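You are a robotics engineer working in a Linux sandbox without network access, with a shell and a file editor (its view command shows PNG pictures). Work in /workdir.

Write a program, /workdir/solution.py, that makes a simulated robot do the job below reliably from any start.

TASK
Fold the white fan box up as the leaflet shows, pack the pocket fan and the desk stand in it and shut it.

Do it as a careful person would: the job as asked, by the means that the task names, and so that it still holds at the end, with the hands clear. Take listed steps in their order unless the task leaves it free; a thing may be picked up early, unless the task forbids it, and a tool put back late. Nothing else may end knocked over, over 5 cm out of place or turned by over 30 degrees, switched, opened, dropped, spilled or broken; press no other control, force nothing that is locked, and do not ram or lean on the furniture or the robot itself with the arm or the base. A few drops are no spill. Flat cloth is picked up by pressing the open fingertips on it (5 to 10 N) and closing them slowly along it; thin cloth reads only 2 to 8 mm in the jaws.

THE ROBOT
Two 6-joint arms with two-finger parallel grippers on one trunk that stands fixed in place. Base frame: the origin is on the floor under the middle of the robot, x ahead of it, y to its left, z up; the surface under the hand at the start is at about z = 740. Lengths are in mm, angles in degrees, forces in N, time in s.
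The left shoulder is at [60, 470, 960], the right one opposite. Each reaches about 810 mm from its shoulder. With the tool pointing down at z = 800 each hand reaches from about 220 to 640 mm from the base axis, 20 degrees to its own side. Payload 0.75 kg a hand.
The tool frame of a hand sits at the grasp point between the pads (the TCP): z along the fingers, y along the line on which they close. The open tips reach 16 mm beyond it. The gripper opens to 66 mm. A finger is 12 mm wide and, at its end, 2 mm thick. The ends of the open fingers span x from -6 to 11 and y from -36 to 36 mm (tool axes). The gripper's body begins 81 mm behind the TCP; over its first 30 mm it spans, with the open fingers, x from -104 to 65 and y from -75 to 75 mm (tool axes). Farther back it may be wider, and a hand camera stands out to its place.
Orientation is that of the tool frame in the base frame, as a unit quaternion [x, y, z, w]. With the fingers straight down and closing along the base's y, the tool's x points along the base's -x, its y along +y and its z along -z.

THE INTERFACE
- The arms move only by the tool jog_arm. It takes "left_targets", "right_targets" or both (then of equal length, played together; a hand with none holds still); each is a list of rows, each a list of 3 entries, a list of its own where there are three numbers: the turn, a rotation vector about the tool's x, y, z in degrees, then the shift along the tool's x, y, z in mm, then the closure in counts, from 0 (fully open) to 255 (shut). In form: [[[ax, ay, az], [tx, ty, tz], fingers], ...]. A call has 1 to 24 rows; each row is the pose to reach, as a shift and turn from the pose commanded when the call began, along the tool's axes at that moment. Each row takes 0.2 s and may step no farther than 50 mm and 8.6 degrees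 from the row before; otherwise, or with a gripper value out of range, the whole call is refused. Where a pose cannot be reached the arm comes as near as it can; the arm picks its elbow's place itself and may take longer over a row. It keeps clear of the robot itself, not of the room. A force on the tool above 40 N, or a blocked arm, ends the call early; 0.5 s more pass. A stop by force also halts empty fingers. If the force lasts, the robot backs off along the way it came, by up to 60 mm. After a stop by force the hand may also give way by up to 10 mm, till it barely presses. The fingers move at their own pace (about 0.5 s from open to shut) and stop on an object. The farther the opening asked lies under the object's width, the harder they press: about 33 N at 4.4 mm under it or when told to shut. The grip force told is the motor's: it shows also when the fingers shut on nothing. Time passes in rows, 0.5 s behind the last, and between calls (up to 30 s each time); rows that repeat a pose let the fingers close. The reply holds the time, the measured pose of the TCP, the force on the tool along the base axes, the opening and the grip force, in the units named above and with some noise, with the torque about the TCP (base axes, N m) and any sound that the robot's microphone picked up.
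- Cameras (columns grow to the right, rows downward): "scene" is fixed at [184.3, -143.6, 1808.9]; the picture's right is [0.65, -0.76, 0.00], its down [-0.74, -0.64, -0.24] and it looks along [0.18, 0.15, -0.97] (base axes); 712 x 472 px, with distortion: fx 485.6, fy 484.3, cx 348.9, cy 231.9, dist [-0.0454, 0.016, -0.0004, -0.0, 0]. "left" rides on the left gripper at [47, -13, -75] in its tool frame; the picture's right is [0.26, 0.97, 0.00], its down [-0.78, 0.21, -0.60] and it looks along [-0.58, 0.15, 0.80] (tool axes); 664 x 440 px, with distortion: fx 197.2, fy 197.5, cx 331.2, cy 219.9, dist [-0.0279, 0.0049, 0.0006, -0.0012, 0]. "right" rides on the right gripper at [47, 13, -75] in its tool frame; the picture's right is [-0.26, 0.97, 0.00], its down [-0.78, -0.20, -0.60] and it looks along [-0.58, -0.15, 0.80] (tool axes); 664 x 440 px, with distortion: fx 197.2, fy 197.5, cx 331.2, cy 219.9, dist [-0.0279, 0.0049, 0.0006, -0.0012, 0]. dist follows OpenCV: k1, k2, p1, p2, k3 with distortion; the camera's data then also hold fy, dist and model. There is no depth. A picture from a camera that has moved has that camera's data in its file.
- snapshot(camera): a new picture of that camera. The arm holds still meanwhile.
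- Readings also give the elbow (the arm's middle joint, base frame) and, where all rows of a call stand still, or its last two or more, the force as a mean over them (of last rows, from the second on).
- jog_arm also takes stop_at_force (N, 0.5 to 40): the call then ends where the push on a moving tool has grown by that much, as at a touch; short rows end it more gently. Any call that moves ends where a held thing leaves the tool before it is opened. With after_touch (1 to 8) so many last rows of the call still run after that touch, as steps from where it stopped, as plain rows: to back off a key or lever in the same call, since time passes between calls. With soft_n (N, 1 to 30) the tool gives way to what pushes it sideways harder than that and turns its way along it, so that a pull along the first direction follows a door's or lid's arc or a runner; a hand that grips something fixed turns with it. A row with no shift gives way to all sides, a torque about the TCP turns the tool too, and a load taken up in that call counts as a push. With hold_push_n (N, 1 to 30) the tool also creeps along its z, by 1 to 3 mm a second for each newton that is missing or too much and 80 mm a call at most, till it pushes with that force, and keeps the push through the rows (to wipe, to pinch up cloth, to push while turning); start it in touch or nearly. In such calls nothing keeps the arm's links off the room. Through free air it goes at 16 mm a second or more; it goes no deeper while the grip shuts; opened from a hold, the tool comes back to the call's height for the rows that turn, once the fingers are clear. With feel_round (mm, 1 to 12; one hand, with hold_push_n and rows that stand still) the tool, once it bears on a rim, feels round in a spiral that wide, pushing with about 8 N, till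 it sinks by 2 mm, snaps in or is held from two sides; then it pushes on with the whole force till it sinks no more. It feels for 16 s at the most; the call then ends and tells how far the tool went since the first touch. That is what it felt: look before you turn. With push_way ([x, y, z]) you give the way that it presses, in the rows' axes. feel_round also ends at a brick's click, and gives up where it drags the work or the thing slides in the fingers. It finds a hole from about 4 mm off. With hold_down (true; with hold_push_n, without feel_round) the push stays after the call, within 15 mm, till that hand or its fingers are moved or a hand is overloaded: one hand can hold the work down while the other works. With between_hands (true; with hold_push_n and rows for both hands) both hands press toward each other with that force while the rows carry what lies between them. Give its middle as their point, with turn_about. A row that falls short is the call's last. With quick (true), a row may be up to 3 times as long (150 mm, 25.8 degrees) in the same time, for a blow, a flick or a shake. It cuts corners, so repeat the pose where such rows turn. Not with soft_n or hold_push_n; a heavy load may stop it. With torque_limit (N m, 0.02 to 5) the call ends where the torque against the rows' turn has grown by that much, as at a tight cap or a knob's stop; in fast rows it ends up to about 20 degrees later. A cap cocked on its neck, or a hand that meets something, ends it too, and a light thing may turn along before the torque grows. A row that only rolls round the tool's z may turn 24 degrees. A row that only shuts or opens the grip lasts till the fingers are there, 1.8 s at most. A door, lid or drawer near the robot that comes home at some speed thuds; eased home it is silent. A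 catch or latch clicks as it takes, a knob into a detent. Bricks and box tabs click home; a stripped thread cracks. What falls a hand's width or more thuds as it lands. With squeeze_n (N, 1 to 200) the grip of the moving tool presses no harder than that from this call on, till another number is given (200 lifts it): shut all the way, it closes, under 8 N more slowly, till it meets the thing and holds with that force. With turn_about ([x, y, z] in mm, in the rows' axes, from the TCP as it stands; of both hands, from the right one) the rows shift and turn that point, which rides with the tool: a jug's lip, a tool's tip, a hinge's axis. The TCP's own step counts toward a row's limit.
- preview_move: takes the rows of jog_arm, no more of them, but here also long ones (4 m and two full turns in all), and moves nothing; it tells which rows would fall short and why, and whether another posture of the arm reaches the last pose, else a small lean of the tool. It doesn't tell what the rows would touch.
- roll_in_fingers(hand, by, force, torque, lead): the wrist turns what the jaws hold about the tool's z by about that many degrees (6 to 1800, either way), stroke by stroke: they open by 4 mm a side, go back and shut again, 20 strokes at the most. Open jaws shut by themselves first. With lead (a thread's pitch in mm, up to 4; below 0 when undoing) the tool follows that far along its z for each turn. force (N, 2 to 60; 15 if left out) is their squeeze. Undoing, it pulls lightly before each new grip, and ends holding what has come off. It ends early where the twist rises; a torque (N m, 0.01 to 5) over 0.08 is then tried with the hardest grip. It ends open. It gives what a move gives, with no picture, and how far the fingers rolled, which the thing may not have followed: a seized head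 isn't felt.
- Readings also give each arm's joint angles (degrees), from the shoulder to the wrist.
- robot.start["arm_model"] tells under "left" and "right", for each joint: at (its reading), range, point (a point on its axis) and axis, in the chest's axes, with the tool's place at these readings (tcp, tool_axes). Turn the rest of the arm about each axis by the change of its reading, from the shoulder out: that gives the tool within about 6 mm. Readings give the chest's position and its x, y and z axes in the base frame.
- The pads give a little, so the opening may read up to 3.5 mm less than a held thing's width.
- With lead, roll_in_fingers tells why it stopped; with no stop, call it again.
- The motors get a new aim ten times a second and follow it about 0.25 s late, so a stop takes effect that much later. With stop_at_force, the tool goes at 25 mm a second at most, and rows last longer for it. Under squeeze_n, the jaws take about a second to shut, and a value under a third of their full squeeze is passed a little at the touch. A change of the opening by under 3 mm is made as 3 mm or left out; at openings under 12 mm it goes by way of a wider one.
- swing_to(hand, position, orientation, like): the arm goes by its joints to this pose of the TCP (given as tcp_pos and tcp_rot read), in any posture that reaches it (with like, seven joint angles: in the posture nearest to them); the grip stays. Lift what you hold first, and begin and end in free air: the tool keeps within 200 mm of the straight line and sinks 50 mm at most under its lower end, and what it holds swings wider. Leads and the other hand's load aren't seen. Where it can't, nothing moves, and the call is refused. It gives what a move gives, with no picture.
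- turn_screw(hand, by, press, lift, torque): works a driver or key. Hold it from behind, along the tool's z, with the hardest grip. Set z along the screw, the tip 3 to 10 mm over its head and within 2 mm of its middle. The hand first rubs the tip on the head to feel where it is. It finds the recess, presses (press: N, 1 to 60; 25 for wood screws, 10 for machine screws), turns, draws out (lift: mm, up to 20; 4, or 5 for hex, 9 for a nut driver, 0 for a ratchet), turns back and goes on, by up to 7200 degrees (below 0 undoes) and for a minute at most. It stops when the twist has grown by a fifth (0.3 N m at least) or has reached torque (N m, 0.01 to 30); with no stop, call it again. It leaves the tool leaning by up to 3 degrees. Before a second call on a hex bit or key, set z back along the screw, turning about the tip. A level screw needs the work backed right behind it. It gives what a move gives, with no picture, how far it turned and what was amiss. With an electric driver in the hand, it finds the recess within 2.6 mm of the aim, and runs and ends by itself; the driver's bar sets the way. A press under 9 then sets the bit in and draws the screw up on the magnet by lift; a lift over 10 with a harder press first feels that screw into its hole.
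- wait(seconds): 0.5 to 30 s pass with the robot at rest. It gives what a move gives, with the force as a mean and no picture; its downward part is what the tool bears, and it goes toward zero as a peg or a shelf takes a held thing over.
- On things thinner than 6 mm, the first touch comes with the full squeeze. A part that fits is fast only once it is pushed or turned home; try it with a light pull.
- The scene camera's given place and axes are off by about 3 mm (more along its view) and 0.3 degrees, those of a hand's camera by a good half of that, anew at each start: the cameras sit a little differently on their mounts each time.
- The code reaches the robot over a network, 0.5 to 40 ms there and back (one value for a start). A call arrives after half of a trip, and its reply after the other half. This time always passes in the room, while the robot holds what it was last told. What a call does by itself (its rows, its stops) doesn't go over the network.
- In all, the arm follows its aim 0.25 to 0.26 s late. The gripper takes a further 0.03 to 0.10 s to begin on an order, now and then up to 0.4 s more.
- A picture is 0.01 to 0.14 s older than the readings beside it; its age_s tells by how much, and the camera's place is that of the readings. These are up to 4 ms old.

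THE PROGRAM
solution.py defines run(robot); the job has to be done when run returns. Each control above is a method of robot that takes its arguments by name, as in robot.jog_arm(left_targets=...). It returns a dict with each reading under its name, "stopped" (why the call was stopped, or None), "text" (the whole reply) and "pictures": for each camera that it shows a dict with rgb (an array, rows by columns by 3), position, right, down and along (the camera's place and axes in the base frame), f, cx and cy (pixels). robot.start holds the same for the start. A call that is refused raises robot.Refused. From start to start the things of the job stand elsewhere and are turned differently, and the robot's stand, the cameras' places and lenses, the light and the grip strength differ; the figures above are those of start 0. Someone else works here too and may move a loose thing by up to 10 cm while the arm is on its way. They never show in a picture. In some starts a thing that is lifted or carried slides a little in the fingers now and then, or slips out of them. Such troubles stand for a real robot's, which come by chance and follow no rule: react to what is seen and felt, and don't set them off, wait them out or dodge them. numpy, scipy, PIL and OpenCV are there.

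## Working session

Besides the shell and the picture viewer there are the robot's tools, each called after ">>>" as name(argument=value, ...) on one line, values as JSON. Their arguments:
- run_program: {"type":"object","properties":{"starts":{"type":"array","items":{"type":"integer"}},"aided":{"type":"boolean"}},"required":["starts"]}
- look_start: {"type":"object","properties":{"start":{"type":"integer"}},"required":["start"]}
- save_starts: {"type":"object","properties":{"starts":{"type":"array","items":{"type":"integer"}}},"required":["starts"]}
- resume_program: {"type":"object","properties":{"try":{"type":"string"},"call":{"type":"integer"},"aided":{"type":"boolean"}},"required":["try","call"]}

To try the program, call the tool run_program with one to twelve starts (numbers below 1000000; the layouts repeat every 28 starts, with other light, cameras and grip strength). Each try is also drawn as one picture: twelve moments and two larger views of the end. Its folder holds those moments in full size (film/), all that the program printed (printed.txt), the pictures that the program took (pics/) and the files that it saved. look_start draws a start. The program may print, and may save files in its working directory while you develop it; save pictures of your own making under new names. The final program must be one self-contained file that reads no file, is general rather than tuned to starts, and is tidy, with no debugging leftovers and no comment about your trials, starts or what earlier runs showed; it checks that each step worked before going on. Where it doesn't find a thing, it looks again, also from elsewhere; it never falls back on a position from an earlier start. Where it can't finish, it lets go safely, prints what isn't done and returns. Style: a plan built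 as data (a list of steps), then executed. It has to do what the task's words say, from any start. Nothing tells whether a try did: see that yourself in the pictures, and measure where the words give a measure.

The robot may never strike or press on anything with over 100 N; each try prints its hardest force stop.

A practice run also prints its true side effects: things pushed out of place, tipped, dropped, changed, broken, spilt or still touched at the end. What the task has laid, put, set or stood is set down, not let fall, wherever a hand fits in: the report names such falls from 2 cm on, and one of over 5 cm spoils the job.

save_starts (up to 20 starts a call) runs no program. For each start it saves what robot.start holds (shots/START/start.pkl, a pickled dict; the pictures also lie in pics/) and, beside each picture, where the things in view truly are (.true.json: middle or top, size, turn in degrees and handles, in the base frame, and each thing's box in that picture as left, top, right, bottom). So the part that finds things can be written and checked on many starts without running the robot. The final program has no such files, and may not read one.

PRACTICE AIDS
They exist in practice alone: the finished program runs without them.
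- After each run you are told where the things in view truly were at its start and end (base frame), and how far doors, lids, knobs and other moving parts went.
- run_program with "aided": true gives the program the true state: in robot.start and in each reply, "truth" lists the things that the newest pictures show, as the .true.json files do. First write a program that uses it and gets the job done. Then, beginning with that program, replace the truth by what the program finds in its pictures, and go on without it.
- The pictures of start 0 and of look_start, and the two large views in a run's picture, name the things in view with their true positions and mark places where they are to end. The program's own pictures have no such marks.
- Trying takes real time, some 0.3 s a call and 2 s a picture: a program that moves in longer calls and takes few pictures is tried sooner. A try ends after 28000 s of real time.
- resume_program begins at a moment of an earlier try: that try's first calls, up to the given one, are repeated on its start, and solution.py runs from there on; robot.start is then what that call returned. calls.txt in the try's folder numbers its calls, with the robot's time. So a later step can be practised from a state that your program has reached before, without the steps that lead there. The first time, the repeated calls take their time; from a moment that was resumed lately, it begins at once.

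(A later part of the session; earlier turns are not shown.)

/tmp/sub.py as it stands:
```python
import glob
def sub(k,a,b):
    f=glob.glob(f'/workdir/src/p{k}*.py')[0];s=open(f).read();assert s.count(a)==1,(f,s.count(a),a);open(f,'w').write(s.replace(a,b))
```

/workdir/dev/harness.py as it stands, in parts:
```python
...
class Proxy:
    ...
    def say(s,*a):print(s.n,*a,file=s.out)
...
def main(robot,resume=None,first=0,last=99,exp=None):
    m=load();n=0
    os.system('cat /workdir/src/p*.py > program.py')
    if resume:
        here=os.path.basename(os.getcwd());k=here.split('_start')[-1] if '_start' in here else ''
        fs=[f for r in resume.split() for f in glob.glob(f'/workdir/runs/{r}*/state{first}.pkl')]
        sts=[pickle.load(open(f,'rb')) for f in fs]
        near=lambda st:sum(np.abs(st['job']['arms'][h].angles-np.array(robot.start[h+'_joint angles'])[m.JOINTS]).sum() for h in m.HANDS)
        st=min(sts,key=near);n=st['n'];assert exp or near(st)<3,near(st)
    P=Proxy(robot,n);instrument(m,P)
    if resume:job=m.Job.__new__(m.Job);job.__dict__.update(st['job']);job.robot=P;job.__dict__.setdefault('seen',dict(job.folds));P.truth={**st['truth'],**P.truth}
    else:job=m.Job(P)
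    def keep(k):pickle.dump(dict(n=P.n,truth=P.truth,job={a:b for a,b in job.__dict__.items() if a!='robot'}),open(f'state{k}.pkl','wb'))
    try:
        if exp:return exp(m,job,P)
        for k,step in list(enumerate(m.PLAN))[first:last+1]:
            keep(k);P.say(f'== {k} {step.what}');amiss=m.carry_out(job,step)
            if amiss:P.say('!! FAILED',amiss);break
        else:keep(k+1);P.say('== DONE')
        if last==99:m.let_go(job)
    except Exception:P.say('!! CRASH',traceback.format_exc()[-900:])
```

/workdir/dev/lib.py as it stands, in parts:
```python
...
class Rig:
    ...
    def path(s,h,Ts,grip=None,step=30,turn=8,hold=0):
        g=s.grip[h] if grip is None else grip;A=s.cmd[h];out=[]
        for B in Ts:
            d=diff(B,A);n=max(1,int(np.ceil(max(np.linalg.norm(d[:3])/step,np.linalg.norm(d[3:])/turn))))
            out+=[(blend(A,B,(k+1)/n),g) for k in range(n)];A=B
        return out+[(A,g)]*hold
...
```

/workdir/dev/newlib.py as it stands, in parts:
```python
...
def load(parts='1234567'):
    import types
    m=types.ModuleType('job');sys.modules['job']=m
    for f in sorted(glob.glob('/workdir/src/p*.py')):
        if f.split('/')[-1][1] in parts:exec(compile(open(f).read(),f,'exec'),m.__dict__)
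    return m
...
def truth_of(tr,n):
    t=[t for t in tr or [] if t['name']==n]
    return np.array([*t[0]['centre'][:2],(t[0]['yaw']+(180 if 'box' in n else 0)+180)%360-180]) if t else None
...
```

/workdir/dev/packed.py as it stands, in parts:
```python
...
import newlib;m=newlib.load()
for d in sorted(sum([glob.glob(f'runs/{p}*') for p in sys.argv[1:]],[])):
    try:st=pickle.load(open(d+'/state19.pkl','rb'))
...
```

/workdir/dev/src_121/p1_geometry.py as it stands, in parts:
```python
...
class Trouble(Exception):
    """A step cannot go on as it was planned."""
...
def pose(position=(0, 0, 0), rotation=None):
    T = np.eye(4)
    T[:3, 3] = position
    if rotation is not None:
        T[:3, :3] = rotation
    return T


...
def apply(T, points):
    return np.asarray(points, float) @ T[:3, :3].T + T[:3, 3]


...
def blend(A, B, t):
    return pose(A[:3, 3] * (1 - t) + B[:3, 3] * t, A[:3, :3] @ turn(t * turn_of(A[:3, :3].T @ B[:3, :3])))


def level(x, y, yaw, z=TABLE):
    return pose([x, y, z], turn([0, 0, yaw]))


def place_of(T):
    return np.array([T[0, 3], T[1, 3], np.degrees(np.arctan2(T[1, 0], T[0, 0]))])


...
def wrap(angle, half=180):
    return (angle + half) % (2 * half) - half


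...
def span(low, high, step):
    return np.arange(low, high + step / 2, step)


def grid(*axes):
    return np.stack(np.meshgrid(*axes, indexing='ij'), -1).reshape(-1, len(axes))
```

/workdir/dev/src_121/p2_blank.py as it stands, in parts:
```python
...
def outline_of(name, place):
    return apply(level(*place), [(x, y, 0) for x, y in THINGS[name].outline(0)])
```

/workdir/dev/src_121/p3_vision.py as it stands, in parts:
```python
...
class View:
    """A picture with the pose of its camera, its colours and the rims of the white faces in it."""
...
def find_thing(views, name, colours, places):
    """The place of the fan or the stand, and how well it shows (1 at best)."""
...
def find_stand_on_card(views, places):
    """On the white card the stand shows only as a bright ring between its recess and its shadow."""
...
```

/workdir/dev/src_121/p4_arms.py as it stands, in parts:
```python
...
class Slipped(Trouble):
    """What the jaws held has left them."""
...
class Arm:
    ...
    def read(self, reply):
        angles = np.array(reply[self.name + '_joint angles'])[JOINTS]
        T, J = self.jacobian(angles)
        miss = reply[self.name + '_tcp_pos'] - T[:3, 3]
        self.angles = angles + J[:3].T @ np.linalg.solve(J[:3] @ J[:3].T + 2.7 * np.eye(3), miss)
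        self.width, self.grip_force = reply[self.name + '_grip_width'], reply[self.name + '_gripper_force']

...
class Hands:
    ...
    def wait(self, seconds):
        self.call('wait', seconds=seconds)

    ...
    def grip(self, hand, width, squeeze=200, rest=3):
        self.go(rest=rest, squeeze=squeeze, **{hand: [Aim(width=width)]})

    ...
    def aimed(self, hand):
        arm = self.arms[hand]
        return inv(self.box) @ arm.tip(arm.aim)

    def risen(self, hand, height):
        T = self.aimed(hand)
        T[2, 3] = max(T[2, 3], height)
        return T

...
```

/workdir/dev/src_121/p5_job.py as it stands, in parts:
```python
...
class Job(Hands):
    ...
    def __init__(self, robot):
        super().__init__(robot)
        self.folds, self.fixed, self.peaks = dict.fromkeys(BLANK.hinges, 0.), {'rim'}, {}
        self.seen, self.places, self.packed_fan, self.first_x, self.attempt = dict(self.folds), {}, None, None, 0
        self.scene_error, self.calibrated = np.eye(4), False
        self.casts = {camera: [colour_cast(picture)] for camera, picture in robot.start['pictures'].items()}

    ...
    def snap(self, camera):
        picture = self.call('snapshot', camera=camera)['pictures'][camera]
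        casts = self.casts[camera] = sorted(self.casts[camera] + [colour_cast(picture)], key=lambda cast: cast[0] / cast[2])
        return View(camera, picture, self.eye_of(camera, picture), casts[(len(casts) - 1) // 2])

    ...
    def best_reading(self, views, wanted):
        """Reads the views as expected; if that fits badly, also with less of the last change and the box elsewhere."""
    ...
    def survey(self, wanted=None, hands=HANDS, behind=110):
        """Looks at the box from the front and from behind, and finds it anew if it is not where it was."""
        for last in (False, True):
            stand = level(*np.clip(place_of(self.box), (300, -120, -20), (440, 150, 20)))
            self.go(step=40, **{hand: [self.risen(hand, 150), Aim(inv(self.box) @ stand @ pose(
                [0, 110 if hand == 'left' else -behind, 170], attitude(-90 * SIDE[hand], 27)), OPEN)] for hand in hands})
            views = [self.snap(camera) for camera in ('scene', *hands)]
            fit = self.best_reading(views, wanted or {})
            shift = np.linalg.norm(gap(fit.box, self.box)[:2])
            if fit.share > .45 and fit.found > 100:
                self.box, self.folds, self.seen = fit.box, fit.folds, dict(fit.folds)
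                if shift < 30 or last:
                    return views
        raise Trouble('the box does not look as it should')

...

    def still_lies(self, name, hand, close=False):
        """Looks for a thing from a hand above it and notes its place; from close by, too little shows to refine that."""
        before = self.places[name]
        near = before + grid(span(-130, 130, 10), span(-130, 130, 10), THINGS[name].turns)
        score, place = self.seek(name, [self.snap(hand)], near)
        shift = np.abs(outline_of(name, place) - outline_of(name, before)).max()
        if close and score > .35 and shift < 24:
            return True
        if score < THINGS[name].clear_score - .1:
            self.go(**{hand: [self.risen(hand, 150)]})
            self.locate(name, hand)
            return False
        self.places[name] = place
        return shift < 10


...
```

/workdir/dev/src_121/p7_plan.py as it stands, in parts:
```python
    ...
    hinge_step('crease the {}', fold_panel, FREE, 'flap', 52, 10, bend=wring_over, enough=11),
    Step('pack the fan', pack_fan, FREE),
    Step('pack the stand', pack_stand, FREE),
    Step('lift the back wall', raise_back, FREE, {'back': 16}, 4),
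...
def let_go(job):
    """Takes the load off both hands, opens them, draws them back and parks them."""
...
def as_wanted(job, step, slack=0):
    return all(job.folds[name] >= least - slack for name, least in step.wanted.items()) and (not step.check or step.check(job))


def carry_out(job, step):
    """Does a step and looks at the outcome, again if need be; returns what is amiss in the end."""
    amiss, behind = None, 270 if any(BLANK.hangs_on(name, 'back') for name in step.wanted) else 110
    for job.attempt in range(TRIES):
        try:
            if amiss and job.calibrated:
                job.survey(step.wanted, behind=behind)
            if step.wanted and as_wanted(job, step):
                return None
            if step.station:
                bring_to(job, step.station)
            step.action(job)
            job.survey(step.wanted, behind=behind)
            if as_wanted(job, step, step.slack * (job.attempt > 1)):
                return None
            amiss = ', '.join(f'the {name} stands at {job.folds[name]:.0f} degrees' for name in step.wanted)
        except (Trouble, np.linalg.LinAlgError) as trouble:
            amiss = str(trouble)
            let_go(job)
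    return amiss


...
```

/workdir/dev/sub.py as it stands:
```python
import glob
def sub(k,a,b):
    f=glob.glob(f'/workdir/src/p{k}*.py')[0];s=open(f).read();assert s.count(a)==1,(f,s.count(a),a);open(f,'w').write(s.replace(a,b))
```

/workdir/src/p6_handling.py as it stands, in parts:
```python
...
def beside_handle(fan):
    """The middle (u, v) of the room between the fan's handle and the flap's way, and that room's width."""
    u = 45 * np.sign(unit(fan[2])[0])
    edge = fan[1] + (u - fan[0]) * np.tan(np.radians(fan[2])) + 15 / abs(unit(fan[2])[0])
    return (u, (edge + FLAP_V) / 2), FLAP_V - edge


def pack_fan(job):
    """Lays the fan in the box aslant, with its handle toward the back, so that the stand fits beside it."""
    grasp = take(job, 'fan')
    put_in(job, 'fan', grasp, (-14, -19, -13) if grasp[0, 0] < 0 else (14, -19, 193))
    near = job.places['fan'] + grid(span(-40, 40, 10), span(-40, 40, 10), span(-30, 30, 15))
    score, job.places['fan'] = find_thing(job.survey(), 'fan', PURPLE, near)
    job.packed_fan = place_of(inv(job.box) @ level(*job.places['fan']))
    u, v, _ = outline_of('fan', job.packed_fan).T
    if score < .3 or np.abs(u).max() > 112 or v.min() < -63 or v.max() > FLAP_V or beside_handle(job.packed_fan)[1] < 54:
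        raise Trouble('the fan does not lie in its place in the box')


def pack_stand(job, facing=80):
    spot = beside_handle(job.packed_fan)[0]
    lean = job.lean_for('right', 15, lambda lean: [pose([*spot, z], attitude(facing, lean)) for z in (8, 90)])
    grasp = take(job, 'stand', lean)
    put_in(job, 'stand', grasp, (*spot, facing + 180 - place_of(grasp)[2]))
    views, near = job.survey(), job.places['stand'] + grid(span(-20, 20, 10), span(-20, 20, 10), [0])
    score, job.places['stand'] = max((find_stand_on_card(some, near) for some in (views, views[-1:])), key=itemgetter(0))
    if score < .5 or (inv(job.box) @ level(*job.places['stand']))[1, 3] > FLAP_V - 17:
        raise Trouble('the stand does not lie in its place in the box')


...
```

```bash
cd /workdir; cat > dev/exp41.py <<'E'
import numpy as np
def make(drops,first=17):
    drops=list(drops)
    def exp(m,job,P):
        real=m.put_in
        def put_in(job,name,grasp,place):
            if not drops or drops[0][0]!=name:return real(job,name,grasp,place)
            _,t=drops.pop(0)
            hand,goal=m.PACKING[name].hand,m.level(*place,m.CARD)@grasp
            job.go(np.eye(4),step=45,**{m.OTHER[hand]:[m.PARKED[m.OTHER[hand]]]})
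            job.go(step=15,**{hand:[job.risen(hand,85)]})
            job.go(step=20,**{hand:[m.blend(job.aimed(hand),m.pose([0,0,75])@goal,t)]})
            job.grip(hand,66);job.wait(1);P.say('## dropped',name,t)
            raise m.Slipped('injected')
        m.put_in=put_in
        for k,step in list(enumerate(m.PLAN))[first:]:
            P.say(f'== {k} {step.what}');amiss=m.carry_out(job,step)
            if amiss:P.say('!! FAILED',amiss);break
        else:P.say('== DONE')
        m.let_go(job)
    return exp
E
cat > solution.py <<'E'
import sys; sys.path.insert(0,'/workdir/dev')
import harness,exp41
def run(robot): harness.main(robot, resume='123_start217',first=17,exp=exp41.make([('fan',.3),('fan',1),('stand',.55),('stand',1)]))
E
```

```text
(no output)
```

>>> resume_program(try="123_start217", call=546, aided=true)

```text
start 217: the program ran to its end; ended at 1088 s after 124 calls; force stops 0; side effects: pocket fan was dropped, not set down; pocket fan was let fall 7 cm into its place; picture: runs/124_start217/film.png
truly, at the start (base frame, mm): white fan box middle [393.0, 94.0, 741.0], turned -178.0 degrees; pocket fan middle [329.0, 394.0, 751.0], turned 43.0 degrees; white fan box inside top [393.0, 93.0, 743.0], turned -178.0 degrees; desk stand middle [471.0, -259.0, 748.0], turned -125.0 degrees; white fan box lid middle [399.0, -82.0, 741.0], turned to -0.0 degrees (shut 90.0, open 0.0); white fan box back wall middle [396.0, 4.0, 741.0], turned to -0.0 degrees (shut 90.0, open 0.0); white fan box right lid wing middle [258.0, -90.0, 741.0], turned to 0.0 degrees (shut 90.0, open 0.0); white fan box lid flap middle [402.0, -163.0, 741.0], turned to -0.0 degrees (shut 90.0, open 0.0); white fan box right back ear middle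 [243.0, -1.0, 741.0], turned to 0.0 degrees (shut 90.0, open 0.0); white fan box inner wall middle [388.0, 244.0, 741.0], turned to -0.0 degrees (shut 90.0, open 0.0); white fan box wall top middle [389.0, 215.0, 741.0], turned to -0.0 degrees (shut 90.0, open 0.0); white fan box front wall middle [390.0, 185.0, 741.0], turned to -0.0 degrees (shut 90.0, open 0.0); white fan box right side middle [240.0, 89.0, 741.0], turned to 0.0 degrees (shut 90.0, open 0.0); white fan box right front ear middle [237.0, 179.0, 741.0], turned to -0.0 degrees (shut 90.0, open 0.0); white fan box left lid wing middle [541.0, -80.0, 741.0], turned to 0.0 degrees (shut 90.0, open 0.0); white fan box left back ear middle [549.0, 9.0, 741.0], turned to 0.0 degrees (shut 90.0, open 0.0)
truly, at the end (base frame, mm): white fan box middle [397.0, 30.0, 742.0], turned -171.0 degrees; pocket fan middle [387.0, 10.0, 754.0], turned -3.0 degrees; white fan box inside top [397.0, 28.0, 743.0], turned -171.0 degrees; desk stand middle [468.0, -392.0, 748.0], turned -125.0 degrees; white fan box lid flap middle [433.0, -212.0, 762.0], turned to 65.6 degrees (shut 90.0, open 0.0); white fan box right lid wing middle [306.0, -166.0, 761.0], turned to 98.0 degrees (shut 90.0, open 0.0); white fan box wall top middle [388.0, 90.0, 795.0], turned to 90.2 degrees (shut 90.0, open 0.0); white fan box lid middle [423.0, -145.0, 741.0], turned to 0.0 degrees (shut 90.0, open 0.0); white fan box front wall middle [387.0, 93.0, 768.0], turned to 89.5 degrees (shut 90.0, open 0.0); white fan box inner wall middle [388.0, 86.0, 769.0], turned to 89.1 degrees (shut 90.0, open 0.0); white fan box right back ear middle [310.0, -45.0, 768.0], turned to 90.9 degrees (shut 90.0, open 0.0); white fan box left lid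 wing middle [541.0, -130.0, 761.0], turned to 98.4 degrees (shut 90.0, open 0.0); white fan box back wall middle [410.0, -60.0, 741.0], turned to -0.0 degrees (shut 90.0, open 0.0); white fan box right side middle [272.0, 11.0, 768.0], turned to 89.7 degrees (shut 90.0, open 0.0)
truly, parts that move: white fan box lid turns from 90 (shut) to 0 (open) degrees: -0 at the start, -0.4 to 3.9 on the way, 0 at the end; white fan box back wall turns from 90 (shut) to 0 (open) degrees: -0 at the start, -0.1 to 1.7 on the way, -0 at the end; white fan box right lid wing turns from 90 (shut) to 0 (open) degrees: 0 at the start, 0 to 170.3 on the way, 98 at the end; white fan box lid flap turns from 90 (shut) to 0 (open) degrees: -0 at the start, -0 to 116.8 on the way, 65.6 at the end; white fan box right back ear turns from 90 (shut) to 0 (open) degrees: 0 at the start, -22.7 to 159.6 on the way, 90.9 at the end; white fan box inner wall turns from 90 (shut) to 0 (open) degrees: -0 at the start, -0 to 130 on the way, 89.1 at the end; white fan box wall top turns from 90 (shut) to 0 (open) degrees: -0 at the start, -0 to 93.9 on the way, 90.2 at the end; white fan box front wall turns from 90 (shut) to 0 (open) degrees: -0 at the start, -0.1 to 90.6 on the way, 89.5 at the end
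```

```bash
cd /workdir; grep -E '##|!!|==|find|@\[' runs/124_start217/out.txt | sed -E 's/ [lr]:.* \|/ |/' | cut -c1-170
```

```text
546 == 17 pack the fan
547 . take:467 | 397,29,742,9 Nw=98 flap=66 Nbe=91 inner=89 rim=90 front=90 Ns=90 Nfe=90 Fw=98 Fbe=91 Ffe=90 Fs=90 fan@[329 394 751]43 stand@[ 468 -392  748]-125
550 find fan purple 1 0.95 327,395,43 true 329,394,43
550 find fan pale 1 0.97 328,394,43 true 329,394,43
552 find fan purple 1 0.79 326,393,43 true 329,394,43
552 find fan pale 1 0.80 328,394,42 true 329,394,43
554 find fan purple 1 0.68 339,405,43 true 329,394,43
554 find fan pale 1 0.78 328,394,43 true 329,394,43
562 . pack_fan:526 | 397,29,742,9 fan@[329 394 830]43
563 . pack_fan:526 | 397,29,742,9 fan@[345 279 828]29
564 . pack_fan:526 | 397,29,742,9 fan@[336 291 751]35
565 ## dropped fan 0.3
565 !! trouble pack_fan:526 injected
578 find fan purple 1 0.52 335,294,393 true 336,291,35
578 find fan pale 1 0.62 336,293,395 true 336,291,35
582 find fan purple 1 0.93 337,290,395 true 336,291,35
582 find fan pale 1 0.97 338,290,394 true 336,291,35
584 find fan purple 1 0.80 335,291,395 true 336,291,35
584 find fan pale 1 0.80 336,290,394 true 336,291,35
586 find fan purple 1 0.71 337,293,395 true 336,291,35
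586 find fan pale 1 0.78 336,290,394 true 336,291,35
593 . pack_fan:526 | 397,29,742,9 fan@[337 291 830]34
594 . pack_fan:526 | 397,29,742,9 fan@[387   9 830]-3
595 . pack_fan:526 | 397,30,742,9 fan@[387  10 754]-3
596 ## dropped fan 1
596 !! trouble pack_fan:526 injected
609 find fan purple 1 0.10 220,235,486 true 387,10,-3
609 find fan pale 1 0.10 195,265,478 true 387,10,-3
613 find fan purple 2 0.56 388,11,-2 true 387,10,-3
613 find fan pale 2 0.32 684,226,21 true 387,10,-3
615 find fan purple 2 0.39 393,2,188 true 387,10,-3
615 find fan pale 2 0.50 647,46,93 true 387,10,-3
617 find fan purple 3 0.43 389,1,6 true 387,10,-3
617 find fan pale 3 0.45 645,166,267 true 387,10,-3
619 find fan purple 4 0.31 392,1,189 true 387,10,-3
619 find fan pale 4 0.53 173,408,280 true 387,10,-3
622 find fan purple 6 0.35 388,11,-2 true 387,10,-3
622 find fan pale 6 0.33 644,169,263 true 387,10,-3
624 find fan purple 6 0.33 387,18,0 true 387,10,-3
624 find fan pale 6 0.53 173,408,280 true 387,10,-3
626 find fan purple 7 0.37 387,17,0 true 387,10,-3
626 find fan pale 7 0.53 173,408,280 true 387,10,-3
628 find fan purple 8 0.36 388,18,0 true 387,10,-3
628 find fan pale 8 0.48 180,-223,79 true 387,10,-3
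628 !! trouble locate:135 the fan was not found
641 find fan purple 1 0.10 218,238,484 true 387,10,-3
641 find fan pale 1 0.16 194,278,466 true 387,10,-3
645 find fan purple 2 0.59 388,11,-3 true 387,10,-3
645 find fan pale 2 0.32 685,225,26 true 387,10,-3
647 find fan purple 2 0.41 393,3,188 true 387,10,-3
647 find fan pale 2 0.48 651,42,105 true 387,10,-3
649 find fan purple 3 0.47 390,0,20 true 387,10,-3
649 find fan pale 3 0.46 648,171,261 true 387,10,-3
651 find fan purple 4 0.34 392,3,188 true 387,10,-3
651 find fan pale 4 0.53 171,417,285 true 387,10,-3
654 find fan purple 6 0.38 390,11,-3 true 387,10,-3
654 find fan pale 6 0.35 650,173,252 true 387,10,-3
656 find fan purple 6 0.40 386,17,1 true 387,10,-3
656 find fan pale 6 0.53 171,417,285 true 387,10,-3
658 find fan purple 7 0.40 386,17,1 true 387,10,-3
658 find fan pale 7 0.53 171,417,285 true 387,10,-3
660 find fan purple 8 0.35 387,19,0 true 387,10,-3
660 find fan pale 8 0.50 181,-356,78 true 387,10,-3
660 !! trouble locate:135 the fan was not found
665 !! FAILED the fan was not found
```

```bash
cd /workdir; sed -n '/^def grid/,$p' src/p3_vision.py | head -130; grep -n "THINGS" -B12 -A12 src/p2_blank.py | sed -n 1,70p
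```

```text
124-def fan_outline(grow):
125-    handle = [(x, s * (15 + grow)) for x in span(8, 72, 16) for s in (1, -1)]
126-    return disc(-42, 38 + grow, span(45, 315, 30)) + handle + [(80 + grow, y) for y in (-8, 0, 8)]
127-
128-
129-def stand_outline(grow):
130-    return disc(0, 23 + grow, span(0, 340, 20))
131-
132-
133-# Pairs of a thing's colour and the colour around it; glare turns the purple fan pale.
134-PURPLE, PALE, WHITE = ('purple', 'not purple'), ('pale', 'wood'), ('white', 'wood')
135-Thing = namedtuple('Thing', 'on_table outline height turns clear_score')
136:THINGS = {'fan': Thing(PALE, fan_outline, 22, span(0, 345, 15), .6), 'stand': Thing(WHITE, stand_outline, 17, [0], .7)}
137-
138-
139-def outline_of(name, place):
140:    return apply(level(*place), [(x, y, 0) for x, y in THINGS[name].outline(0)])
141-
142-
```

```bash
cd /workdir; grep -n "^def \|^class " src/p3_vision.py src/p1_geometry.py src/p2_blank.py; sed -n '1,62p' src/p3_vision.py; sed -n '/^def find_thing/,$p' src/p3_vision.py
```

```text
src/p3_vision.py:3:def camera_pose(picture):
src/p3_vision.py:8:def sample(image, pixels, order=1):
src/p3_vision.py:12:def colour_cast(picture):
src/p3_vision.py:21:class View:
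src/p3_vision.py:104:def fit_card(views, box, folds, box_doubt, fold_doubt, eye_doubt, reaches=(12, 7, 4, 4, 2.5, 2.5)):
src/p3_vision.py:142:def read_card(views, box, folds, bounds, fixed=()):
src/p3_vision.py:173:def search(views, colours, inside, around, places):
src/p3_vision.py:193:def search_box(views, folds):
src/p3_vision.py:198:def find_thing(views, name, colours, places):
src/p3_vision.py:214:def find_stand_on_card(views, places):
src/p3_vision.py:226:def fit_mount(views, mount):
src/p1_geometry.py:26:class Trouble(Exception):
src/p1_geometry.py:32:def pose(position=(0, 0, 0), rotation=None):
src/p1_geometry.py:40:def inv(T):
src/p1_geometry.py:44:def apply(T, points):
src/p1_geometry.py:48:def turn(vector):
src/p1_geometry.py:52:def turn_of(R):
src/p1_geometry.py:56:def twist(x):
src/p1_geometry.py:60:def gap(A, B):
src/p1_geometry.py:65:def blend(A, B, t):
src/p1_geometry.py:69:def level(x, y, yaw, z=TABLE):
src/p1_geometry.py:73:def place_of(T):
src/p1_geometry.py:77:def unit(angle):
src/p1_geometry.py:81:def wrap(angle, half=180):
src/p1_geometry.py:85:def normed(vectors):
src/p1_geometry.py:89:def span(low, high, step):
src/p1_geometry.py:93:def grid(*axes):
src/p2_blank.py:8:def both_halves(points):
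src/p2_blank.py:12:def make_panels():
src/p2_blank.py:35:class Blank:
src/p2_blank.py:120:def disc(x, radius, angles):
src/p2_blank.py:124:def fan_outline(grow):
src/p2_blank.py:129:def stand_outline(grow):
src/p2_blank.py:139:def outline_of(name, place):
# ---------------------------------------------------------------- pictures

def camera_pose(picture):
    axes = np.array([picture['right'], picture['down'], picture['along']]).T
    return pose(picture['position'], Rotation.from_matrix(axes).as_matrix())


def sample(image, pixels, order=1):
    return map_coordinates(image, [pixels[..., 1], pixels[..., 0]], order=order, mode='nearest')


def colour_cast(picture):
    """The colour of the brightest things short of glare in a picture, which are white or grey ones as a rule."""
    pixels = picture['rgb'][::3, ::3].reshape(-1, 3)
    pixels = pixels[pixels.max(1) < 246] + 8.
    low, high = np.percentile(pixels[:, 2], [93, 98])
    white = np.median(pixels[(pixels[:, 2] >= low) & (pixels[:, 2] <= high)], 0)
    return white / white[1]


class View:
    """A picture with the pose of its camera, its colours and the rims of the white faces in it."""

    def __init__(self, camera, picture, eye, cast):
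        self.camera, self.picture, self.eye, self.focal = camera, picture, eye, picture['f']
        image = cv2.GaussianBlur(((picture['rgb'] + 8.) / cast).astype(np.float32), (0, 0), .8)
        red, green, blue = cv2.split(image)
        warmth = np.log(np.minimum(red, 263 / cast.max()) / np.minimum(blue, 263 / cast.max()))
        wood = green[(np.abs(warmth - .42) < .1) & (green > 50)]
        light = green / (np.median(wood) if len(wood) > 1000 else 115)
        purple = np.clip(8 * np.minimum(np.log(blue / green) - .06, np.log(red / green) + .02), 0, 1) * (light > .25)
        white = np.clip((.3 - warmth) * 5, 0, 1) * (light > .9)
        grille = cv2.getStructuringElement(cv2.MORPH_ELLIPSE, (5, 5) if camera == 'scene' else (13, 13))
        purple, pale = (cv2.morphologyEx(mask.astype(np.float32), cv2.MORPH_CLOSE, grille)
                        for mask in (purple, np.maximum(purple, white)))
        glare = picture['rgb'][..., 2] > 240
        self.dark = (light < .55) | ((light < .72) & (warmth < .15))
        self.colours = {'purple': purple, 'not purple': (1 - purple) * ~self.dark * ~glare, 'pale': pale,
                        'white': white * (1 - purple), 'wood': np.clip((warmth - .1) * 5, 0, 1 - pale) * (light > .3)}
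        relief = 20 * np.log(green / cv2.GaussianBlur(green, (0, 0), 4 if camera == 'scene' else 6)) * (light > .35)
        self.colours.update(lit=np.clip(relief, 0, 1), shaded=np.clip(-relief, 0, 1))
        self.find_edges(red, blue, warmth, light)

    def find_edges(self, red, blue, warmth, light):
        slope = np.dstack([cv2.Sobel(blue, cv2.CV_32F, 1, 0), cv2.Sobel(blue, cv2.CV_32F, 0, 1)]) / 8
        steepness = np.linalg.norm(slope, axis=2)
        rows, columns = np.nonzero((steepness > 4) & (light > .45))
        pixels, normals = np.c_[columns, rows].astype(float), -normed(slope[rows, columns])
        before, here, after = (sample(steepness, pixels + d * normals) for d in (-1, 0, 1))
        crest = (here >= before) & (here > after)
        pixels += normals * (.5 * (before - after) / np.minimum(before - 2 * here + after, -1e-6))[:, None]
        pixels, normals = pixels[crest], normals[crest]

        def beside(image, d):
            return sample(image, pixels + d * normals)

        white = (np.abs(beside(warmth, -2) - .08) < .2) & (beside(light, -2) > .7)
        brown = (beside(warmth, 1.3) > beside(warmth, -2) + .04) & (beside(red, 1.3) > .25 * beside(red, -2))
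        table = (beside(warmth, 3.5) > beside(warmth, -3) + .15) & (beside(blue, -3) > 1.25 * beside(blue, 3.5))
        edges = np.c_[pixels, normals]
        self.edges, self.trees = {False: edges[white & brown], True: edges[white & brown & table]}, {}

def find_thing(views, name, colours, places):
    """The place of the fan or the stand, and how well it shows (1 at best)."""
    thing = THINGS[name]

    def ring(grow, heights):
        return np.array([(x, y, z) for x, y in thing.outline(grow) for z in heights])

    rough = partial(search, views, colours, ring(-6, [thing.height]), ring(14, [thing.height / 2]))
    (score, place), heights = rough(places), (2, thing.height - 2)
    for step in (3, 1):
        shifts = span(-3, 3, 1) * step
        near = place + grid(shifts, shifts, shifts if len(thing.turns) > 1 else [0])
        place = search(views, colours, ring(-1 - step, heights), ring(1 + step, heights), near)[1]
    return max(score, rough(place[None])[0]), place


def find_stand_on_card(views, places):
    """On the white card the stand shows only as a bright ring between its recess and its shadow."""
    def rings(*grows):
        return np.array([(x, y, CARD + THINGS['stand'].height) for grow in grows for x, y in stand_outline(grow)])

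    shifts = grid(span(-4, 4, 4), span(-4, 4, 4), [0])
    return search(views, ('lit', 'shaded'), rings(-3.5), rings(-15, 4), (places[:, None] + shifts).reshape(-1, 3))


FINGER_OUTLINE = np.array([[13.3, 13.8, -10], [8.35, .55, 16.95], [-1.5, .1, 15.75], [-10.85, 2.65, -10]])


def fit_mount(views, mount):
    """Corrects a hand camera's place on its gripper by the outline of the open fingers in its pictures."""
    grey = cv2.GaussianBlur(np.mean([view.picture['rgb'].mean(2) for view in views], 0), (0, 0), .7)
    points, ways = [], []
    for sign in (1, -1):
        corners = (FINGER_OUTLINE + (0, 33, 0)) * (1, sign, 1)
        for a, b, margin, count in zip(corners, corners[1:], (.06, .22, .06), (12, 5, 12)):
            points += [a + t * (b - a) for t in np.linspace(margin, 1 - margin, count)]
            ways += [sign * (b - a)] * count

    def pixels_at(shift, ahead=0):
        return views[0].project(apply(inv(pose(shift) @ mount), np.array(points) + ahead * np.array(ways)))

    shift = np.zeros(3)
    for reach in (9, 4, 2.5):
        pixels, steps = pixels_at(shift), span(-reach, reach, .25)
        along = normed(pixels_at(shift, .01) - pixels)
        normals = np.c_[-along[:, 1], along[:, 0]]
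        rise = np.gradient(sample(grey, pixels[:, None] + steps[:, None] * normals[:, None], 3), axis=1)
        edges, clear = pixels + steps[rise.argmax(1), None] * normals, rise.max(1) > 1.2
        shift = least_squares(lambda s: np.r_[((pixels_at(s) - edges) * normals).sum(1)[clear] / .3, s / 2],
                              shift, loss='cauchy').x
    return pose(shift) @ mount
```

```bash
cd /workdir; cat dev/look.py | head -30; ls runs/124_start217/shots | tr '\n' ' '
```

```text
"""look.py RUN n... : pictures of a harness run; 'n+' overlays a fresh fit with all true folds as prior"""
import sys;sys.path.insert(0,'/workdir/dev')
from newlib import *
m=load()
def shot(run,n):
    fs=sorted(glob.glob(f'/workdir/runs/{run}*/shots/*.pkl'));f=min(fs,key=lambda f:abs(int(f[-8:-4])-n));d=pickle.load(open(f,'rb'))
    d['pic']['rgb']=cv2.imdecode(d['pic']['rgb'],1);d['view']=m.View(d['cam'],d['pic'],d['eye'],d['cast']);return d
if __name__=='__main__':
    ims=[]
    for a in sys.argv[2:]:
        d=shot(sys.argv[1],int(a.rstrip('+')));v=d['view'];tag=f"{d['n']} {d['cam']} {d['where']}"
        if a[-1]=='+':
            F={**d['folds'],**truth_folds(d['truth'])};fit=m.fit_card([v],d['box'],F,(10,10,4),{},[(1,1,1,.15,.15,.15)])
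            ims.append(overlay(m,v,fit.eyes[0],fit.box,F,tag=tag,size=(664,440)))
        else:
            im=v.picture['rgb'][:440,:664].copy() if d['cam']=='scene' else v.picture['rgb'][::-1,::-1].copy();cv2.putText(im,tag,(4,14),0,.5,(255,255,0));ims.append(im)
    sheet(ims,cols=min(3,len(ims)) if len(ims)!=4 else 2)
0550.pkl 0552.pkl 0554.pkl 0572.pkl 0573.pkl 0574.pkl 0578.pkl 0582.pkl 0584.pkl 0586.pkl 0603.pkl 0604.pkl 0605.pkl 0609.pkl 0612.pkl 0613.pkl 0615.pkl 0617.pkl 0619.pkl 0621.pkl 0622.pkl 0624.pkl 0626.pkl 0628.pkl 0635.pkl 0636.pkl 0637.pkl 0641.pkl 0644.pkl 0645.pkl 0647.pkl 0649.pkl 0651.pkl 0653.pkl 0654.pkl 0656.pkl 0658.pkl 0660.pkl 
```

```bash
cd /workdir; sed -n '173,197p' src/p3_vision.py; ulimit -v 2500000; python3 dev/look.py 124 603 604 605 617
```

```text
def search(views, colours, inside, around, places):
    """The place (x, y, yaw) where the inside points show the first colour and those around the second."""
    points, best = np.r_[inside, around], (-np.inf, None)
    for yaw in np.unique(places[:, 2]):
        here = places[places[:, 2] == yaw]
        turned = apply(level(0, 0, yaw), points)
        for chunk in np.array_split(here, 1 + len(here) * len(points) // 100000):
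            has, lacks = np.zeros((2, len(chunk), len(points)))
            for view in views:
                rows, columns, shown = view.cells(apply(inv(view.eye), turned + chunk[:, None] * (1, 1, 0)))
                has += view.colours[colours[0]][rows, columns] * shown
                lacks += view.colours[colours[1]][rows, columns] * shown
            evidence = (has - lacks) / np.maximum(has + lacks, 1)
            parts = np.array([evidence[:, :len(inside)].mean(1), -evidence[:, len(inside):].mean(1)])
            score = .5 * (parts.min(0) + parts.mean(0))
            if score.max() > best[0]:
                best = score.max(), chunk[score.argmax()]
    return best


def search_box(views, folds):
    places = grid(span(220, 580, 14), span(-260, 260, 14), span(-60, 60, 6))
    return level(*search(views, WHITE, *BLANK.footprint(folds), places)[1])
```

View /tmp/m.png

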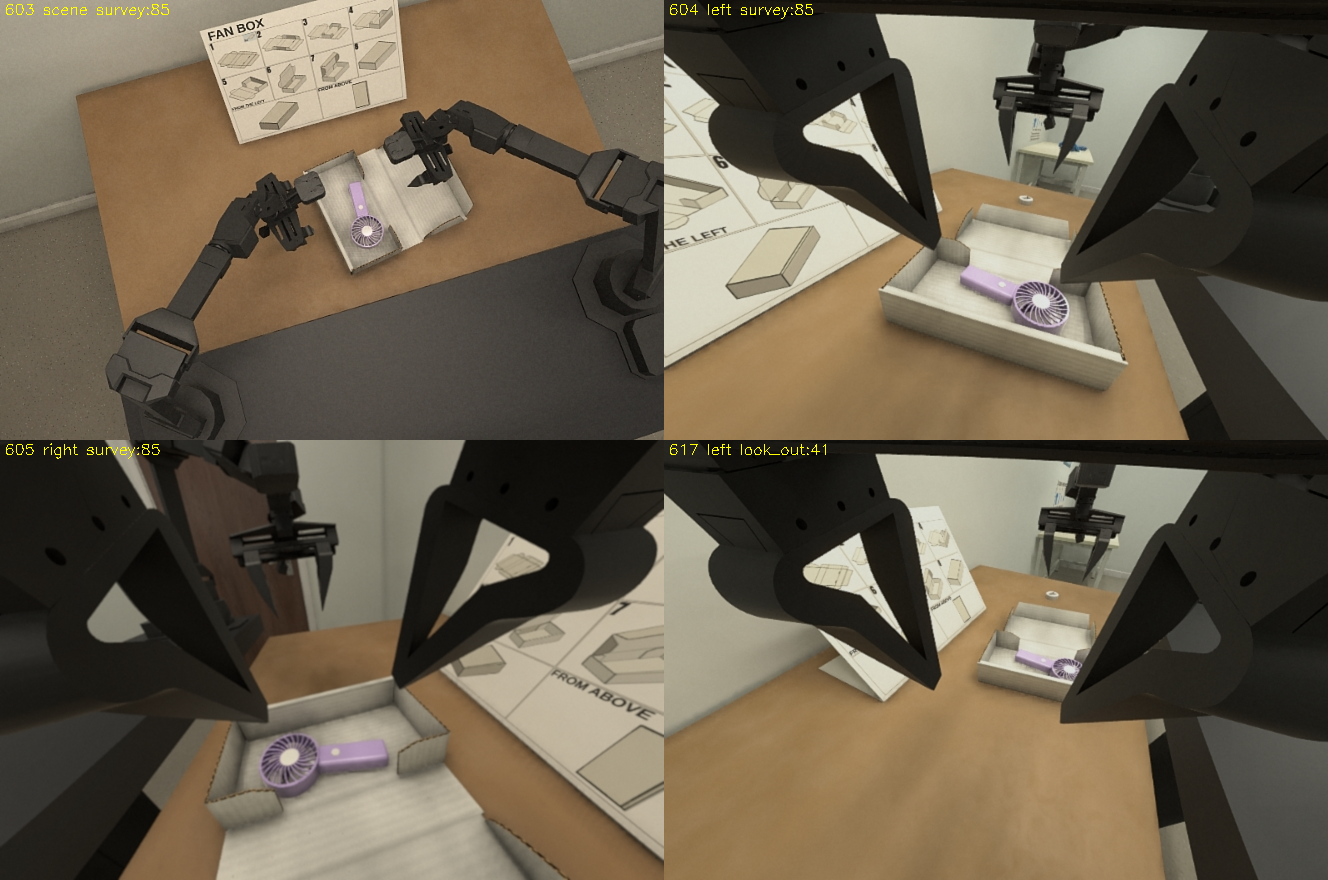

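```bash
cd /workdir; cat > dev/insidetest.py <<'E'
import sys,glob,pickle,re
sys.path.insert(0,'/workdir/dev')
from newlib import *
m=load()
def views_before(d,n):
    fs=[f for f in sorted(glob.glob(d+'/shots/*.pkl')) if int(f[-8:-4])<=n][-3:];o=[]
    for f in fs:
        s=pickle.load(open(f,'rb'));s['pic']['rgb']=cv2.imdecode(s['pic']['rgb'],1);o.append(m.View(s['cam'],s['pic'],s['eye'],s['cast']))
    return o
for d in sorted(sum([glob.glob(f'runs/{p}*') for p in sys.argv[1:]],[])):
    o=[]
    try:sts={k:pickle.load(open(d+f'/state{k}.pkl','rb')) for k in(17,18,19)}
    except OSError:continue
    for k,st in sts.items():
        V=views_before(d,st['n']);B=st['job']['box'];tr=list(st['truth'].values())
        def places(t):
            p=m.grid(m.span(-100,100,10),m.span(-50,50,10),t);p[:,:2]=m.apply(B,p*(1,1,0))[:,:2];return p
        if k<19:
            s,p=m.find_thing(V,'fan',m.PURPLE,places(m.THINGS['fan'].turns));e=p-truth_of(tr,'pocket fan')
            o.append(f"fan{k} {s:.2f}"+(f" e{np.hypot(*e[:2]):.0f},{m.wrap(e[2]):.0f}" if k==18 else ''))
        if k>17:
            for some in(V,V[-1:],V[1:2]):
                s,p=m.find_stand_on_card(some,places([0]));e=p-truth_of(tr,'desk stand')
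                o.append(f"st{k} {s:.2f}"+(f" e{np.hypot(*e[:2]):.0f}" if k==19 else ''))
    print(d[5:],' | '.join(o),flush=True)
E
ulimit -v 2500000; export OMP_NUM_THREADS=1; timeout 550 python3 dev/insidetest.py 117 119 122 123
```

```text
117_start122 fan17 -0.48 | fan18 0.70 e1,1 | st18 0.34 | st18 0.48 | st18 0.46 | st19 0.63 e1 | st19 0.95 e1 | st19 0.69 e1
117_start130 fan17 -0.43 | fan18 0.82 e3,-1 | st18 0.32 | st18 0.50 | st18 0.45 | st19 0.73 e2 | st19 0.74 e2 | st19 0.59 e2
117_start138 fan17 -0.48 | fan18 0.81 e3,-3 | st18 0.29 | st18 0.41 | st18 0.48 | st19 0.75 e2 | st19 0.73 e1 | st19 0.69 e2
117_start56 fan17 -0.50 | fan18 0.81 e1,0 | st18 0.39 | st18 0.45 | st18 0.45 | st19 0.93 e2 | st19 0.79 e5 | st19 0.82 e4
117_start58 fan17 -0.50 | fan18 0.82 e3,2 | st18 0.38 | st18 0.50 | st18 0.50 | st19 0.65 e1 | st19 0.82 e3 | st19 0.47 e97
119_start196 fan17 -0.50 | fan18 0.79 e4,-1 | st18 0.41 | st18 0.42 | st18 0.41 | st19 0.92 e5 | st19 0.84 e3 | st19 0.79 e5
119_start197 fan17 -0.50 | fan18 0.84 e3,-1 | st18 0.27 | st18 0.47 | st18 0.41 | st19 0.65 e6 | st19 0.80 e7 | st19 0.56 e2
119_start198 fan17 -0.50 | fan18 0.86 e3,1 | st18 0.33 | st18 0.45 | st18 0.46 | st19 0.79 e2 | st19 0.77 e2 | st19 0.60 e2
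119_start199 fan17 -0.30 | fan18 0.81 e7,1 | st18 0.39 | st18 0.52 | st18 0.45 | st19 0.86 e7 | st19 0.76 e7 | st19 0.69 e7
119_start200 fan17 -0.50 | fan18 0.86 e6,-1 | st18 0.34 | st18 0.47 | st18 0.47 | st19 0.82 e6 | st19 0.86 e6 | st19 0.65 e8
119_start201 fan17 -0.50 | fan18 0.86 e3,0 | st18 0.41 | st18 0.44 | st18 0.47 | st19 0.67 e3 | st19 0.84 e4 | st19 0.46 e6
119_start202 fan17 -0.50 | fan18 0.79 e4,0 | st18 0.33 | st18 0.42 | st18 0.45 | st19 0.82 e5 | st19 0.80 e5 | st19 0.53 e5
119_start203 fan17 -0.50 | fan18 0.71 e3,1 | st18 0.33 | st18 0.48 | st18 0.48 | st19 0.79 e3 | st19 0.78 e3 | st19 0.74 e3
119_start204 fan17 -0.50 | fan18 0.82 e3,-2 | st18 0.40 | st18 0.53 | st18 0.48 | st19 0.83 e4 | st19 0.84 e4 | st19 0.67 e4
119_start205 fan17 -0.49 | fan18 0.75 e7,1 | st18 0.39 | st18 0.46 | st18 0.44 | st19 0.60 e4 | st19 0.75 e4 | st19 0.64 e4
122_start206 fan17 -0.50 | fan18 0.78 e3,0 | st18 0.37 | st18 0.56 | st18 0.47 | st19 0.88 e2 | st19 0.86 e1 | st19 0.70 e2
122_start207 fan17 -0.50 | fan18 0.82 e3,1 | st18 0.27 | st18 0.46 | st18 0.47 | st19 0.78 e2 | st19 0.77 e2 | st19 0.65 e5
122_start208 fan17 -0.50 | fan18 0.84 e2,1 | st18 0.41 | st18 0.52 | st18 0.46 | st19 0.79 e1 | st19 0.86 e2 | st19 0.48 e26
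122_start209 fan17 -0.43 | fan18 0.89 e3,-2 | st18 0.32 | st18 0.51 | st18 0.41 | st19 0.85 e3 | st19 0.81 e3 | st19 0.58 e3
122_start210 fan17 -0.50 | fan18 0.82 e6,0 | st18 0.42 | st18 0.44 | st18 0.46 | st19 0.80 e6 | st19 0.80 e6 | st19 0.50 e6
122_start211 fan17 -0.50 | fan18 0.78 e3,0 | st18 0.30 | st18 0.49 | st18 0.44 | st19 0.83 e3 | st19 0.89 e5 | st19 0.66 e3
122_start212 fan17 -0.50 | fan18 0.77 e5,2 | st18 0.47 | st18 0.53 | st18 0.48 | st19 0.76 e6 | st19 0.77 e9 | st19 0.67 e7
122_start213 fan17 -0.49 | fan18 0.80 e4,0 | st18 0.29 | st18 0.47 | st18 0.47 | st19 0.79 e2 | st19 0.82 e3 | st19 0.69 e2
122_start214 fan17 -0.50 | fan18 0.77 e0,-2 | st18 0.36 | st18 0.43 | st18 0.44 | st19 0.65 e1 | st19 0.62 e2 | st19 0.46 e84
123_start215 fan17 -0.35 | fan18 0.70 e9,1 | st18 0.35 | st18 0.44 | st18 0.42 | st19 0.64 e7 | st19 0.63 e7 | st19 0.51 e8
123_start216 fan17 -0.39 | fan18 0.73 e8,0 | st18 0.45 | st18 0.46 | st18 0.47 | st19 0.77 e4 | st19 0.69 e8 | st19 0.72 e7
123_start217 fan17 -0.50 | fan18 0.79 e2,-1 | st18 0.28 | st18 0.45 | st18 0.50 | st19 0.86 e1 | st19 0.86 e4 | st19 0.71 e5
123_start218 fan17 -0.47 | fan18 0.73 e4,0 | st18 0.38 | st18 0.47 | st18 0.45 | st19 0.66 e3 | st19 0.74 e2 | st19 0.52 e7
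123_start219 fan17 -0.50 | fan18 0.77 e4,0 | st18 0.31 | st18 0.47 | st18 0.44 | st19 0.79 e3 | st19 0.71 e3 | st19 0.73 e3
123_start220 fan17 -0.50 | fan18 0.84 e9,1 | st18 0.38 | st18 0.41 | st18 0.46 | st19 0.83 e8 | st19 0.73 e8 | st19 0.66 e8
123_start221 fan17 -0.50 | fan18 0.75 e7,0 | st18 0.38 | st18 0.47 | st18 0.40 | st19 0.72 e7 | st19 0.80 e7 | st19 0.52 e7
123_start222 fan17 -0.50 | fan18 0.79 e1,-1 | st18 0.31 | st18 0.41 | st18 0.47 | st19 0.65 e2 | st19 0.64 e3 | st19 0.59 e3
123_start223 fan17 -0.30 | fan18 0.80 e8,-2 | st18 0.34 | st18 0.46 | st18 0.46 | st19 0.59 e7 | st19 0.83 e10 | st19 0.50 e84
```

```bash
cd /workdir; python3 - <<'E'
import sys;sys.path.insert(0,'dev')
from sub import sub
sub(5,"""        self.seen, self.places, self.packed_fan, self.first_x, self.attempt = dict(self.folds), {}, None, None, 0
        self.scene_error, self.calibrated = np.eye(4), False
""","""        self.seen, self.places, self.packed, self.views = dict(self.folds), {}, {}, []
        self.scene_error, self.calibrated, self.first_x, self.attempt = np.eye(4), False, None, 0
""")
sub(5,"""            views = [self.snap(camera) for camera in ('scene', *hands)]
            fit = self.best_reading(views, wanted or {})""","""            self.views = [self.snap(camera) for camera in ('scene', *hands)]
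            fit = self.best_reading(self.views, wanted or {})""")
sub(5,"""                if shift < 30 or last:
                    return views
""","""                if shift < 30 or last:
                    return
""")
sub(5,'''    def still_lies(self, name, hand, close=False):''','''    def shows_inside(self, name):
        """Whether the last survey shows a thing in the box, plainly or where it was set down; notes its place."""
        inside = grid(span(-100, 100, 10), span(-50, 50, 10), THINGS[name].turns)
        inside[:, :2] = apply(self.box, inside * (1, 1, 0))[:, :2]
        near = inside[np.abs(inside - self.places[name])[:, :2].max(1) < 26]
        for places, least in [(inside, .6), (near, .4)][:1 + (len(near) > 0)]:
            finds = [find_thing(self.views, name, PURPLE, places)] if name == 'fan' else [
                find_stand_on_card(views, places) for views in (self.views, self.views[-1:])]
            score, place = max(finds, key=itemgetter(0))
            if score > least:
                self.places[name], self.packed[name] = place, place_of(inv(self.box) @ level(*place))
                return True
        return False

    def still_lies(self, name, hand, close=False):''')
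sub(6,'''    near = job.places['fan'] + grid(span(-40, 40, 10), span(-40, 40, 10), span(-30, 30, 15))
    score, job.places['fan'] = find_thing(job.survey(), 'fan', PURPLE, near)
    job.packed_fan = place_of(inv(job.box) @ level(*job.places['fan']))
    u, v, _ = outline_of('fan', job.packed_fan).T
    if score < .3 or np.abs(u).max() > 112 or v.min() < -63 or v.max() > FLAP_V or beside_handle(job.packed_fan)[1] < 54:
        raise Trouble('the fan does not lie in its place in the box')
''','''

def fan_is_packed(job):
    if not job.shows_inside('fan'):
        return False
    u, v, _ = outline_of('fan', job.packed['fan']).T
    return np.abs(u).max() < 112 and v.min() > -63 and v.max() < FLAP_V and beside_handle(job.packed['fan'])[1] > 54
''')
sub(6,"spot = beside_handle(job.packed_fan)[0]","spot = beside_handle(job.packed['fan'])[0]")
sub(6,'''    views, near = job.survey(), job.places['stand'] + grid(span(-20, 20, 10), span(-20, 20, 10), [0])
    score, job.places['stand'] = max((find_stand_on_card(some, near) for some in (views, views[-1:])), key=itemgetter(0))
    if score < .5 or (inv(job.box) @ level(*job.places['stand']))[1, 3] > FLAP_V - 17:
        raise Trouble('the stand does not lie in its place in the box')
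''','''

def stand_is_packed(job):
    return job.shows_inside('stand') and job.packed['stand'][1] < FLAP_V - 17
''')
sub(7,"""    Step('pack the fan', pack_fan, FREE),
    Step('pack the stand', pack_stand, FREE),""","""    Step('pack the fan', pack_fan, FREE, check=fan_is_packed),
    Step('pack the stand', pack_stand, FREE, check=stand_is_packed),""")
sub(7,"""            if step.wanted and as_wanted(job, step):""","""            if (step.wanted or amiss and step.check) and as_wanted(job, step):""")
sub(7,"""            amiss = ', '.join(f'the {name} stands at {job.folds[name]:.0f} degrees' for name in step.wanted)
""","""            angles = [f'the {name} stands at {job.folds[name]:.0f} degrees' for name in step.wanted]
            amiss = ', '.join(angles) or 'it does not show in its place'
""")
E
grep -n "packed_fan\|= job.survey\|survey()" src/*.py; python3 - <<'E'
s=open('/workdir/dev/harness.py').read()
s=s.replace("job.__dict__.setdefault('seen',dict(job.folds));","job.__dict__.setdefault('seen',dict(job.folds));job.__dict__.setdefault('packed',{'fan':job.__dict__.get('packed_fan')});job.views=[];")
s=s.replace("if a!='robot'}","if a not in('robot','views')}")
open('/workdir/dev/harness.py','w').write(s)
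E
cat > solution.py <<'E'
import sys; sys.path.insert(0,'/workdir/dev')
import harness,exp41
def run(robot): harness.main(robot, resume='123_start217',first=17,exp=exp41.make([('fan',.92),('fan',1),('stand',.55),('stand',1)]))
E
```

```text
src/p6_handling.py:75:        job.survey()
```

>>> resume_program(try="123_start217", call=546, aided=true)

```text
start 217: the program ran to its end; ended at 1196 s after 279 calls; force stops 0; side effects: pocket fan was dropped, not set down; fan stand was dropped, not set down; pocket fan was let fall 8 cm into its place; desk stand was let fall 8 cm into its place; picture: runs/125_start217/film.png
truly, at the start (base frame, mm): white fan box middle [393.0, 94.0, 741.0], turned -178.0 degrees; pocket fan middle [329.0, 394.0, 751.0], turned 43.0 degrees; white fan box inside top [393.0, 93.0, 743.0], turned -178.0 degrees; desk stand middle [471.0, -259.0, 748.0], turned -125.0 degrees; white fan box lid middle [399.0, -82.0, 741.0], turned to -0.0 degrees (shut 90.0, open 0.0); white fan box back wall middle [396.0, 4.0, 741.0], turned to -0.0 degrees (shut 90.0, open 0.0); white fan box right lid wing middle [258.0, -90.0, 741.0], turned to 0.0 degrees (shut 90.0, open 0.0); white fan box lid flap middle [402.0, -163.0, 741.0], turned to -0.0 degrees (shut 90.0, open 0.0); white fan box right back ear middle [243.0, -1.0, 741.0], turned to 0.0 degrees (shut 90.0, open 0.0); white fan box inner wall middle [388.0, 244.0, 741.0], turned to -0.0 degrees (shut 90.0, open 0.0); white fan box wall top middle [389.0, 215.0, 741.0], turned to -0.0 degrees (shut 90.0, open 0.0); white fan box front wall middle [390.0, 185.0, 741.0], turned to -0.0 degrees (shut 90.0, open 0.0); white fan box right side middle [240.0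, 89.0, 741.0], turned to 0.0 degrees (shut 90.0, open 0.0); white fan box right front ear middle [237.0, 179.0, 741.0], turned to -0.0 degrees (shut 90.0, open 0.0); white fan box left lid wing middle [541.0, -80.0, 741.0], turned to 0.0 degrees (shut 90.0, open 0.0); white fan box left back ear middle [549.0, 9.0, 741.0], turned to 0.0 degrees (shut 90.0, open 0.0)
truly, at the end (base frame, mm): white fan box middle [396.0, 40.0, 741.0], turned -171.0 degrees; white fan box wall top middle [387.0, 101.0, 795.0], turned to 89.6 degrees (shut 90.0, open 0.0); white fan box front wall middle [386.0, 104.0, 768.0], turned to 89.5 degrees (shut 90.0, open 0.0); white fan box inner wall middle [387.0, 97.0, 769.0], turned to 89.6 degrees (shut 90.0, open 0.0); white fan box lid flap middle [388.0, 92.0, 766.0], turned to 84.3 degrees (shut 90.0, open 0.0); white fan box lid middle [397.0, 33.0, 791.0], turned to 95.4 degrees (shut 90.0, open 0.0); white fan box right back ear middle [308.0, -35.0, 768.0], turned to 89.5 degrees (shut 90.0, open 0.0); white fan box right side middle [270.0, 21.0, 768.0], turned to 89.8 degrees (shut 90.0, open 0.0); white fan box right lid wing middle [278.0, 17.0, 772.0], turned to 95.5 degrees (shut 90.0, open 0.0); white fan box back wall middle [405.0, -24.0, 768.0], turned to 87.8 degrees (shut 90.0, open 0.0)
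truly, parts that move: white fan box lid turns from 90 (shut) to 0 (open) degrees: -0 at the start, -0.1 to 95.4 on the way, 95.4 at the end; white fan box back wall turns from 90 (shut) to 0 (open) degrees: -0 at the start, -0.1 to 90.5 on the way, 87.8 at the end; white fan box right lid wing turns from 90 (shut) to 0 (open) degrees: 0 at the start, 0 to 98 on the way, 95.5 at the end; white fan box lid flap turns from 90 (shut) to 0 (open) degrees: -0 at the start, -0 to 108.7 on the way, 84.3 at the end; white fan box right back ear turns from 90 (shut) to 0 (open) degrees: 0 at the start, 0 to 91.1 on the way, 89.5 at the end; white fan box inner wall turns from 90 (shut) to 0 (open) degrees: -0 at the start, -0 to 89.6 on the way, 89.6 at the end; white fan box wall top turns from 90 (shut) to 0 (open) degrees: -0 at the start, -0 to 90.2 on the way, 89.6 at the end; white fan box front wall turns from 90 (shut) to 0 (open) degrees: -0 at the start, -0 to 90.5 on the way, 89.5 at the end
```

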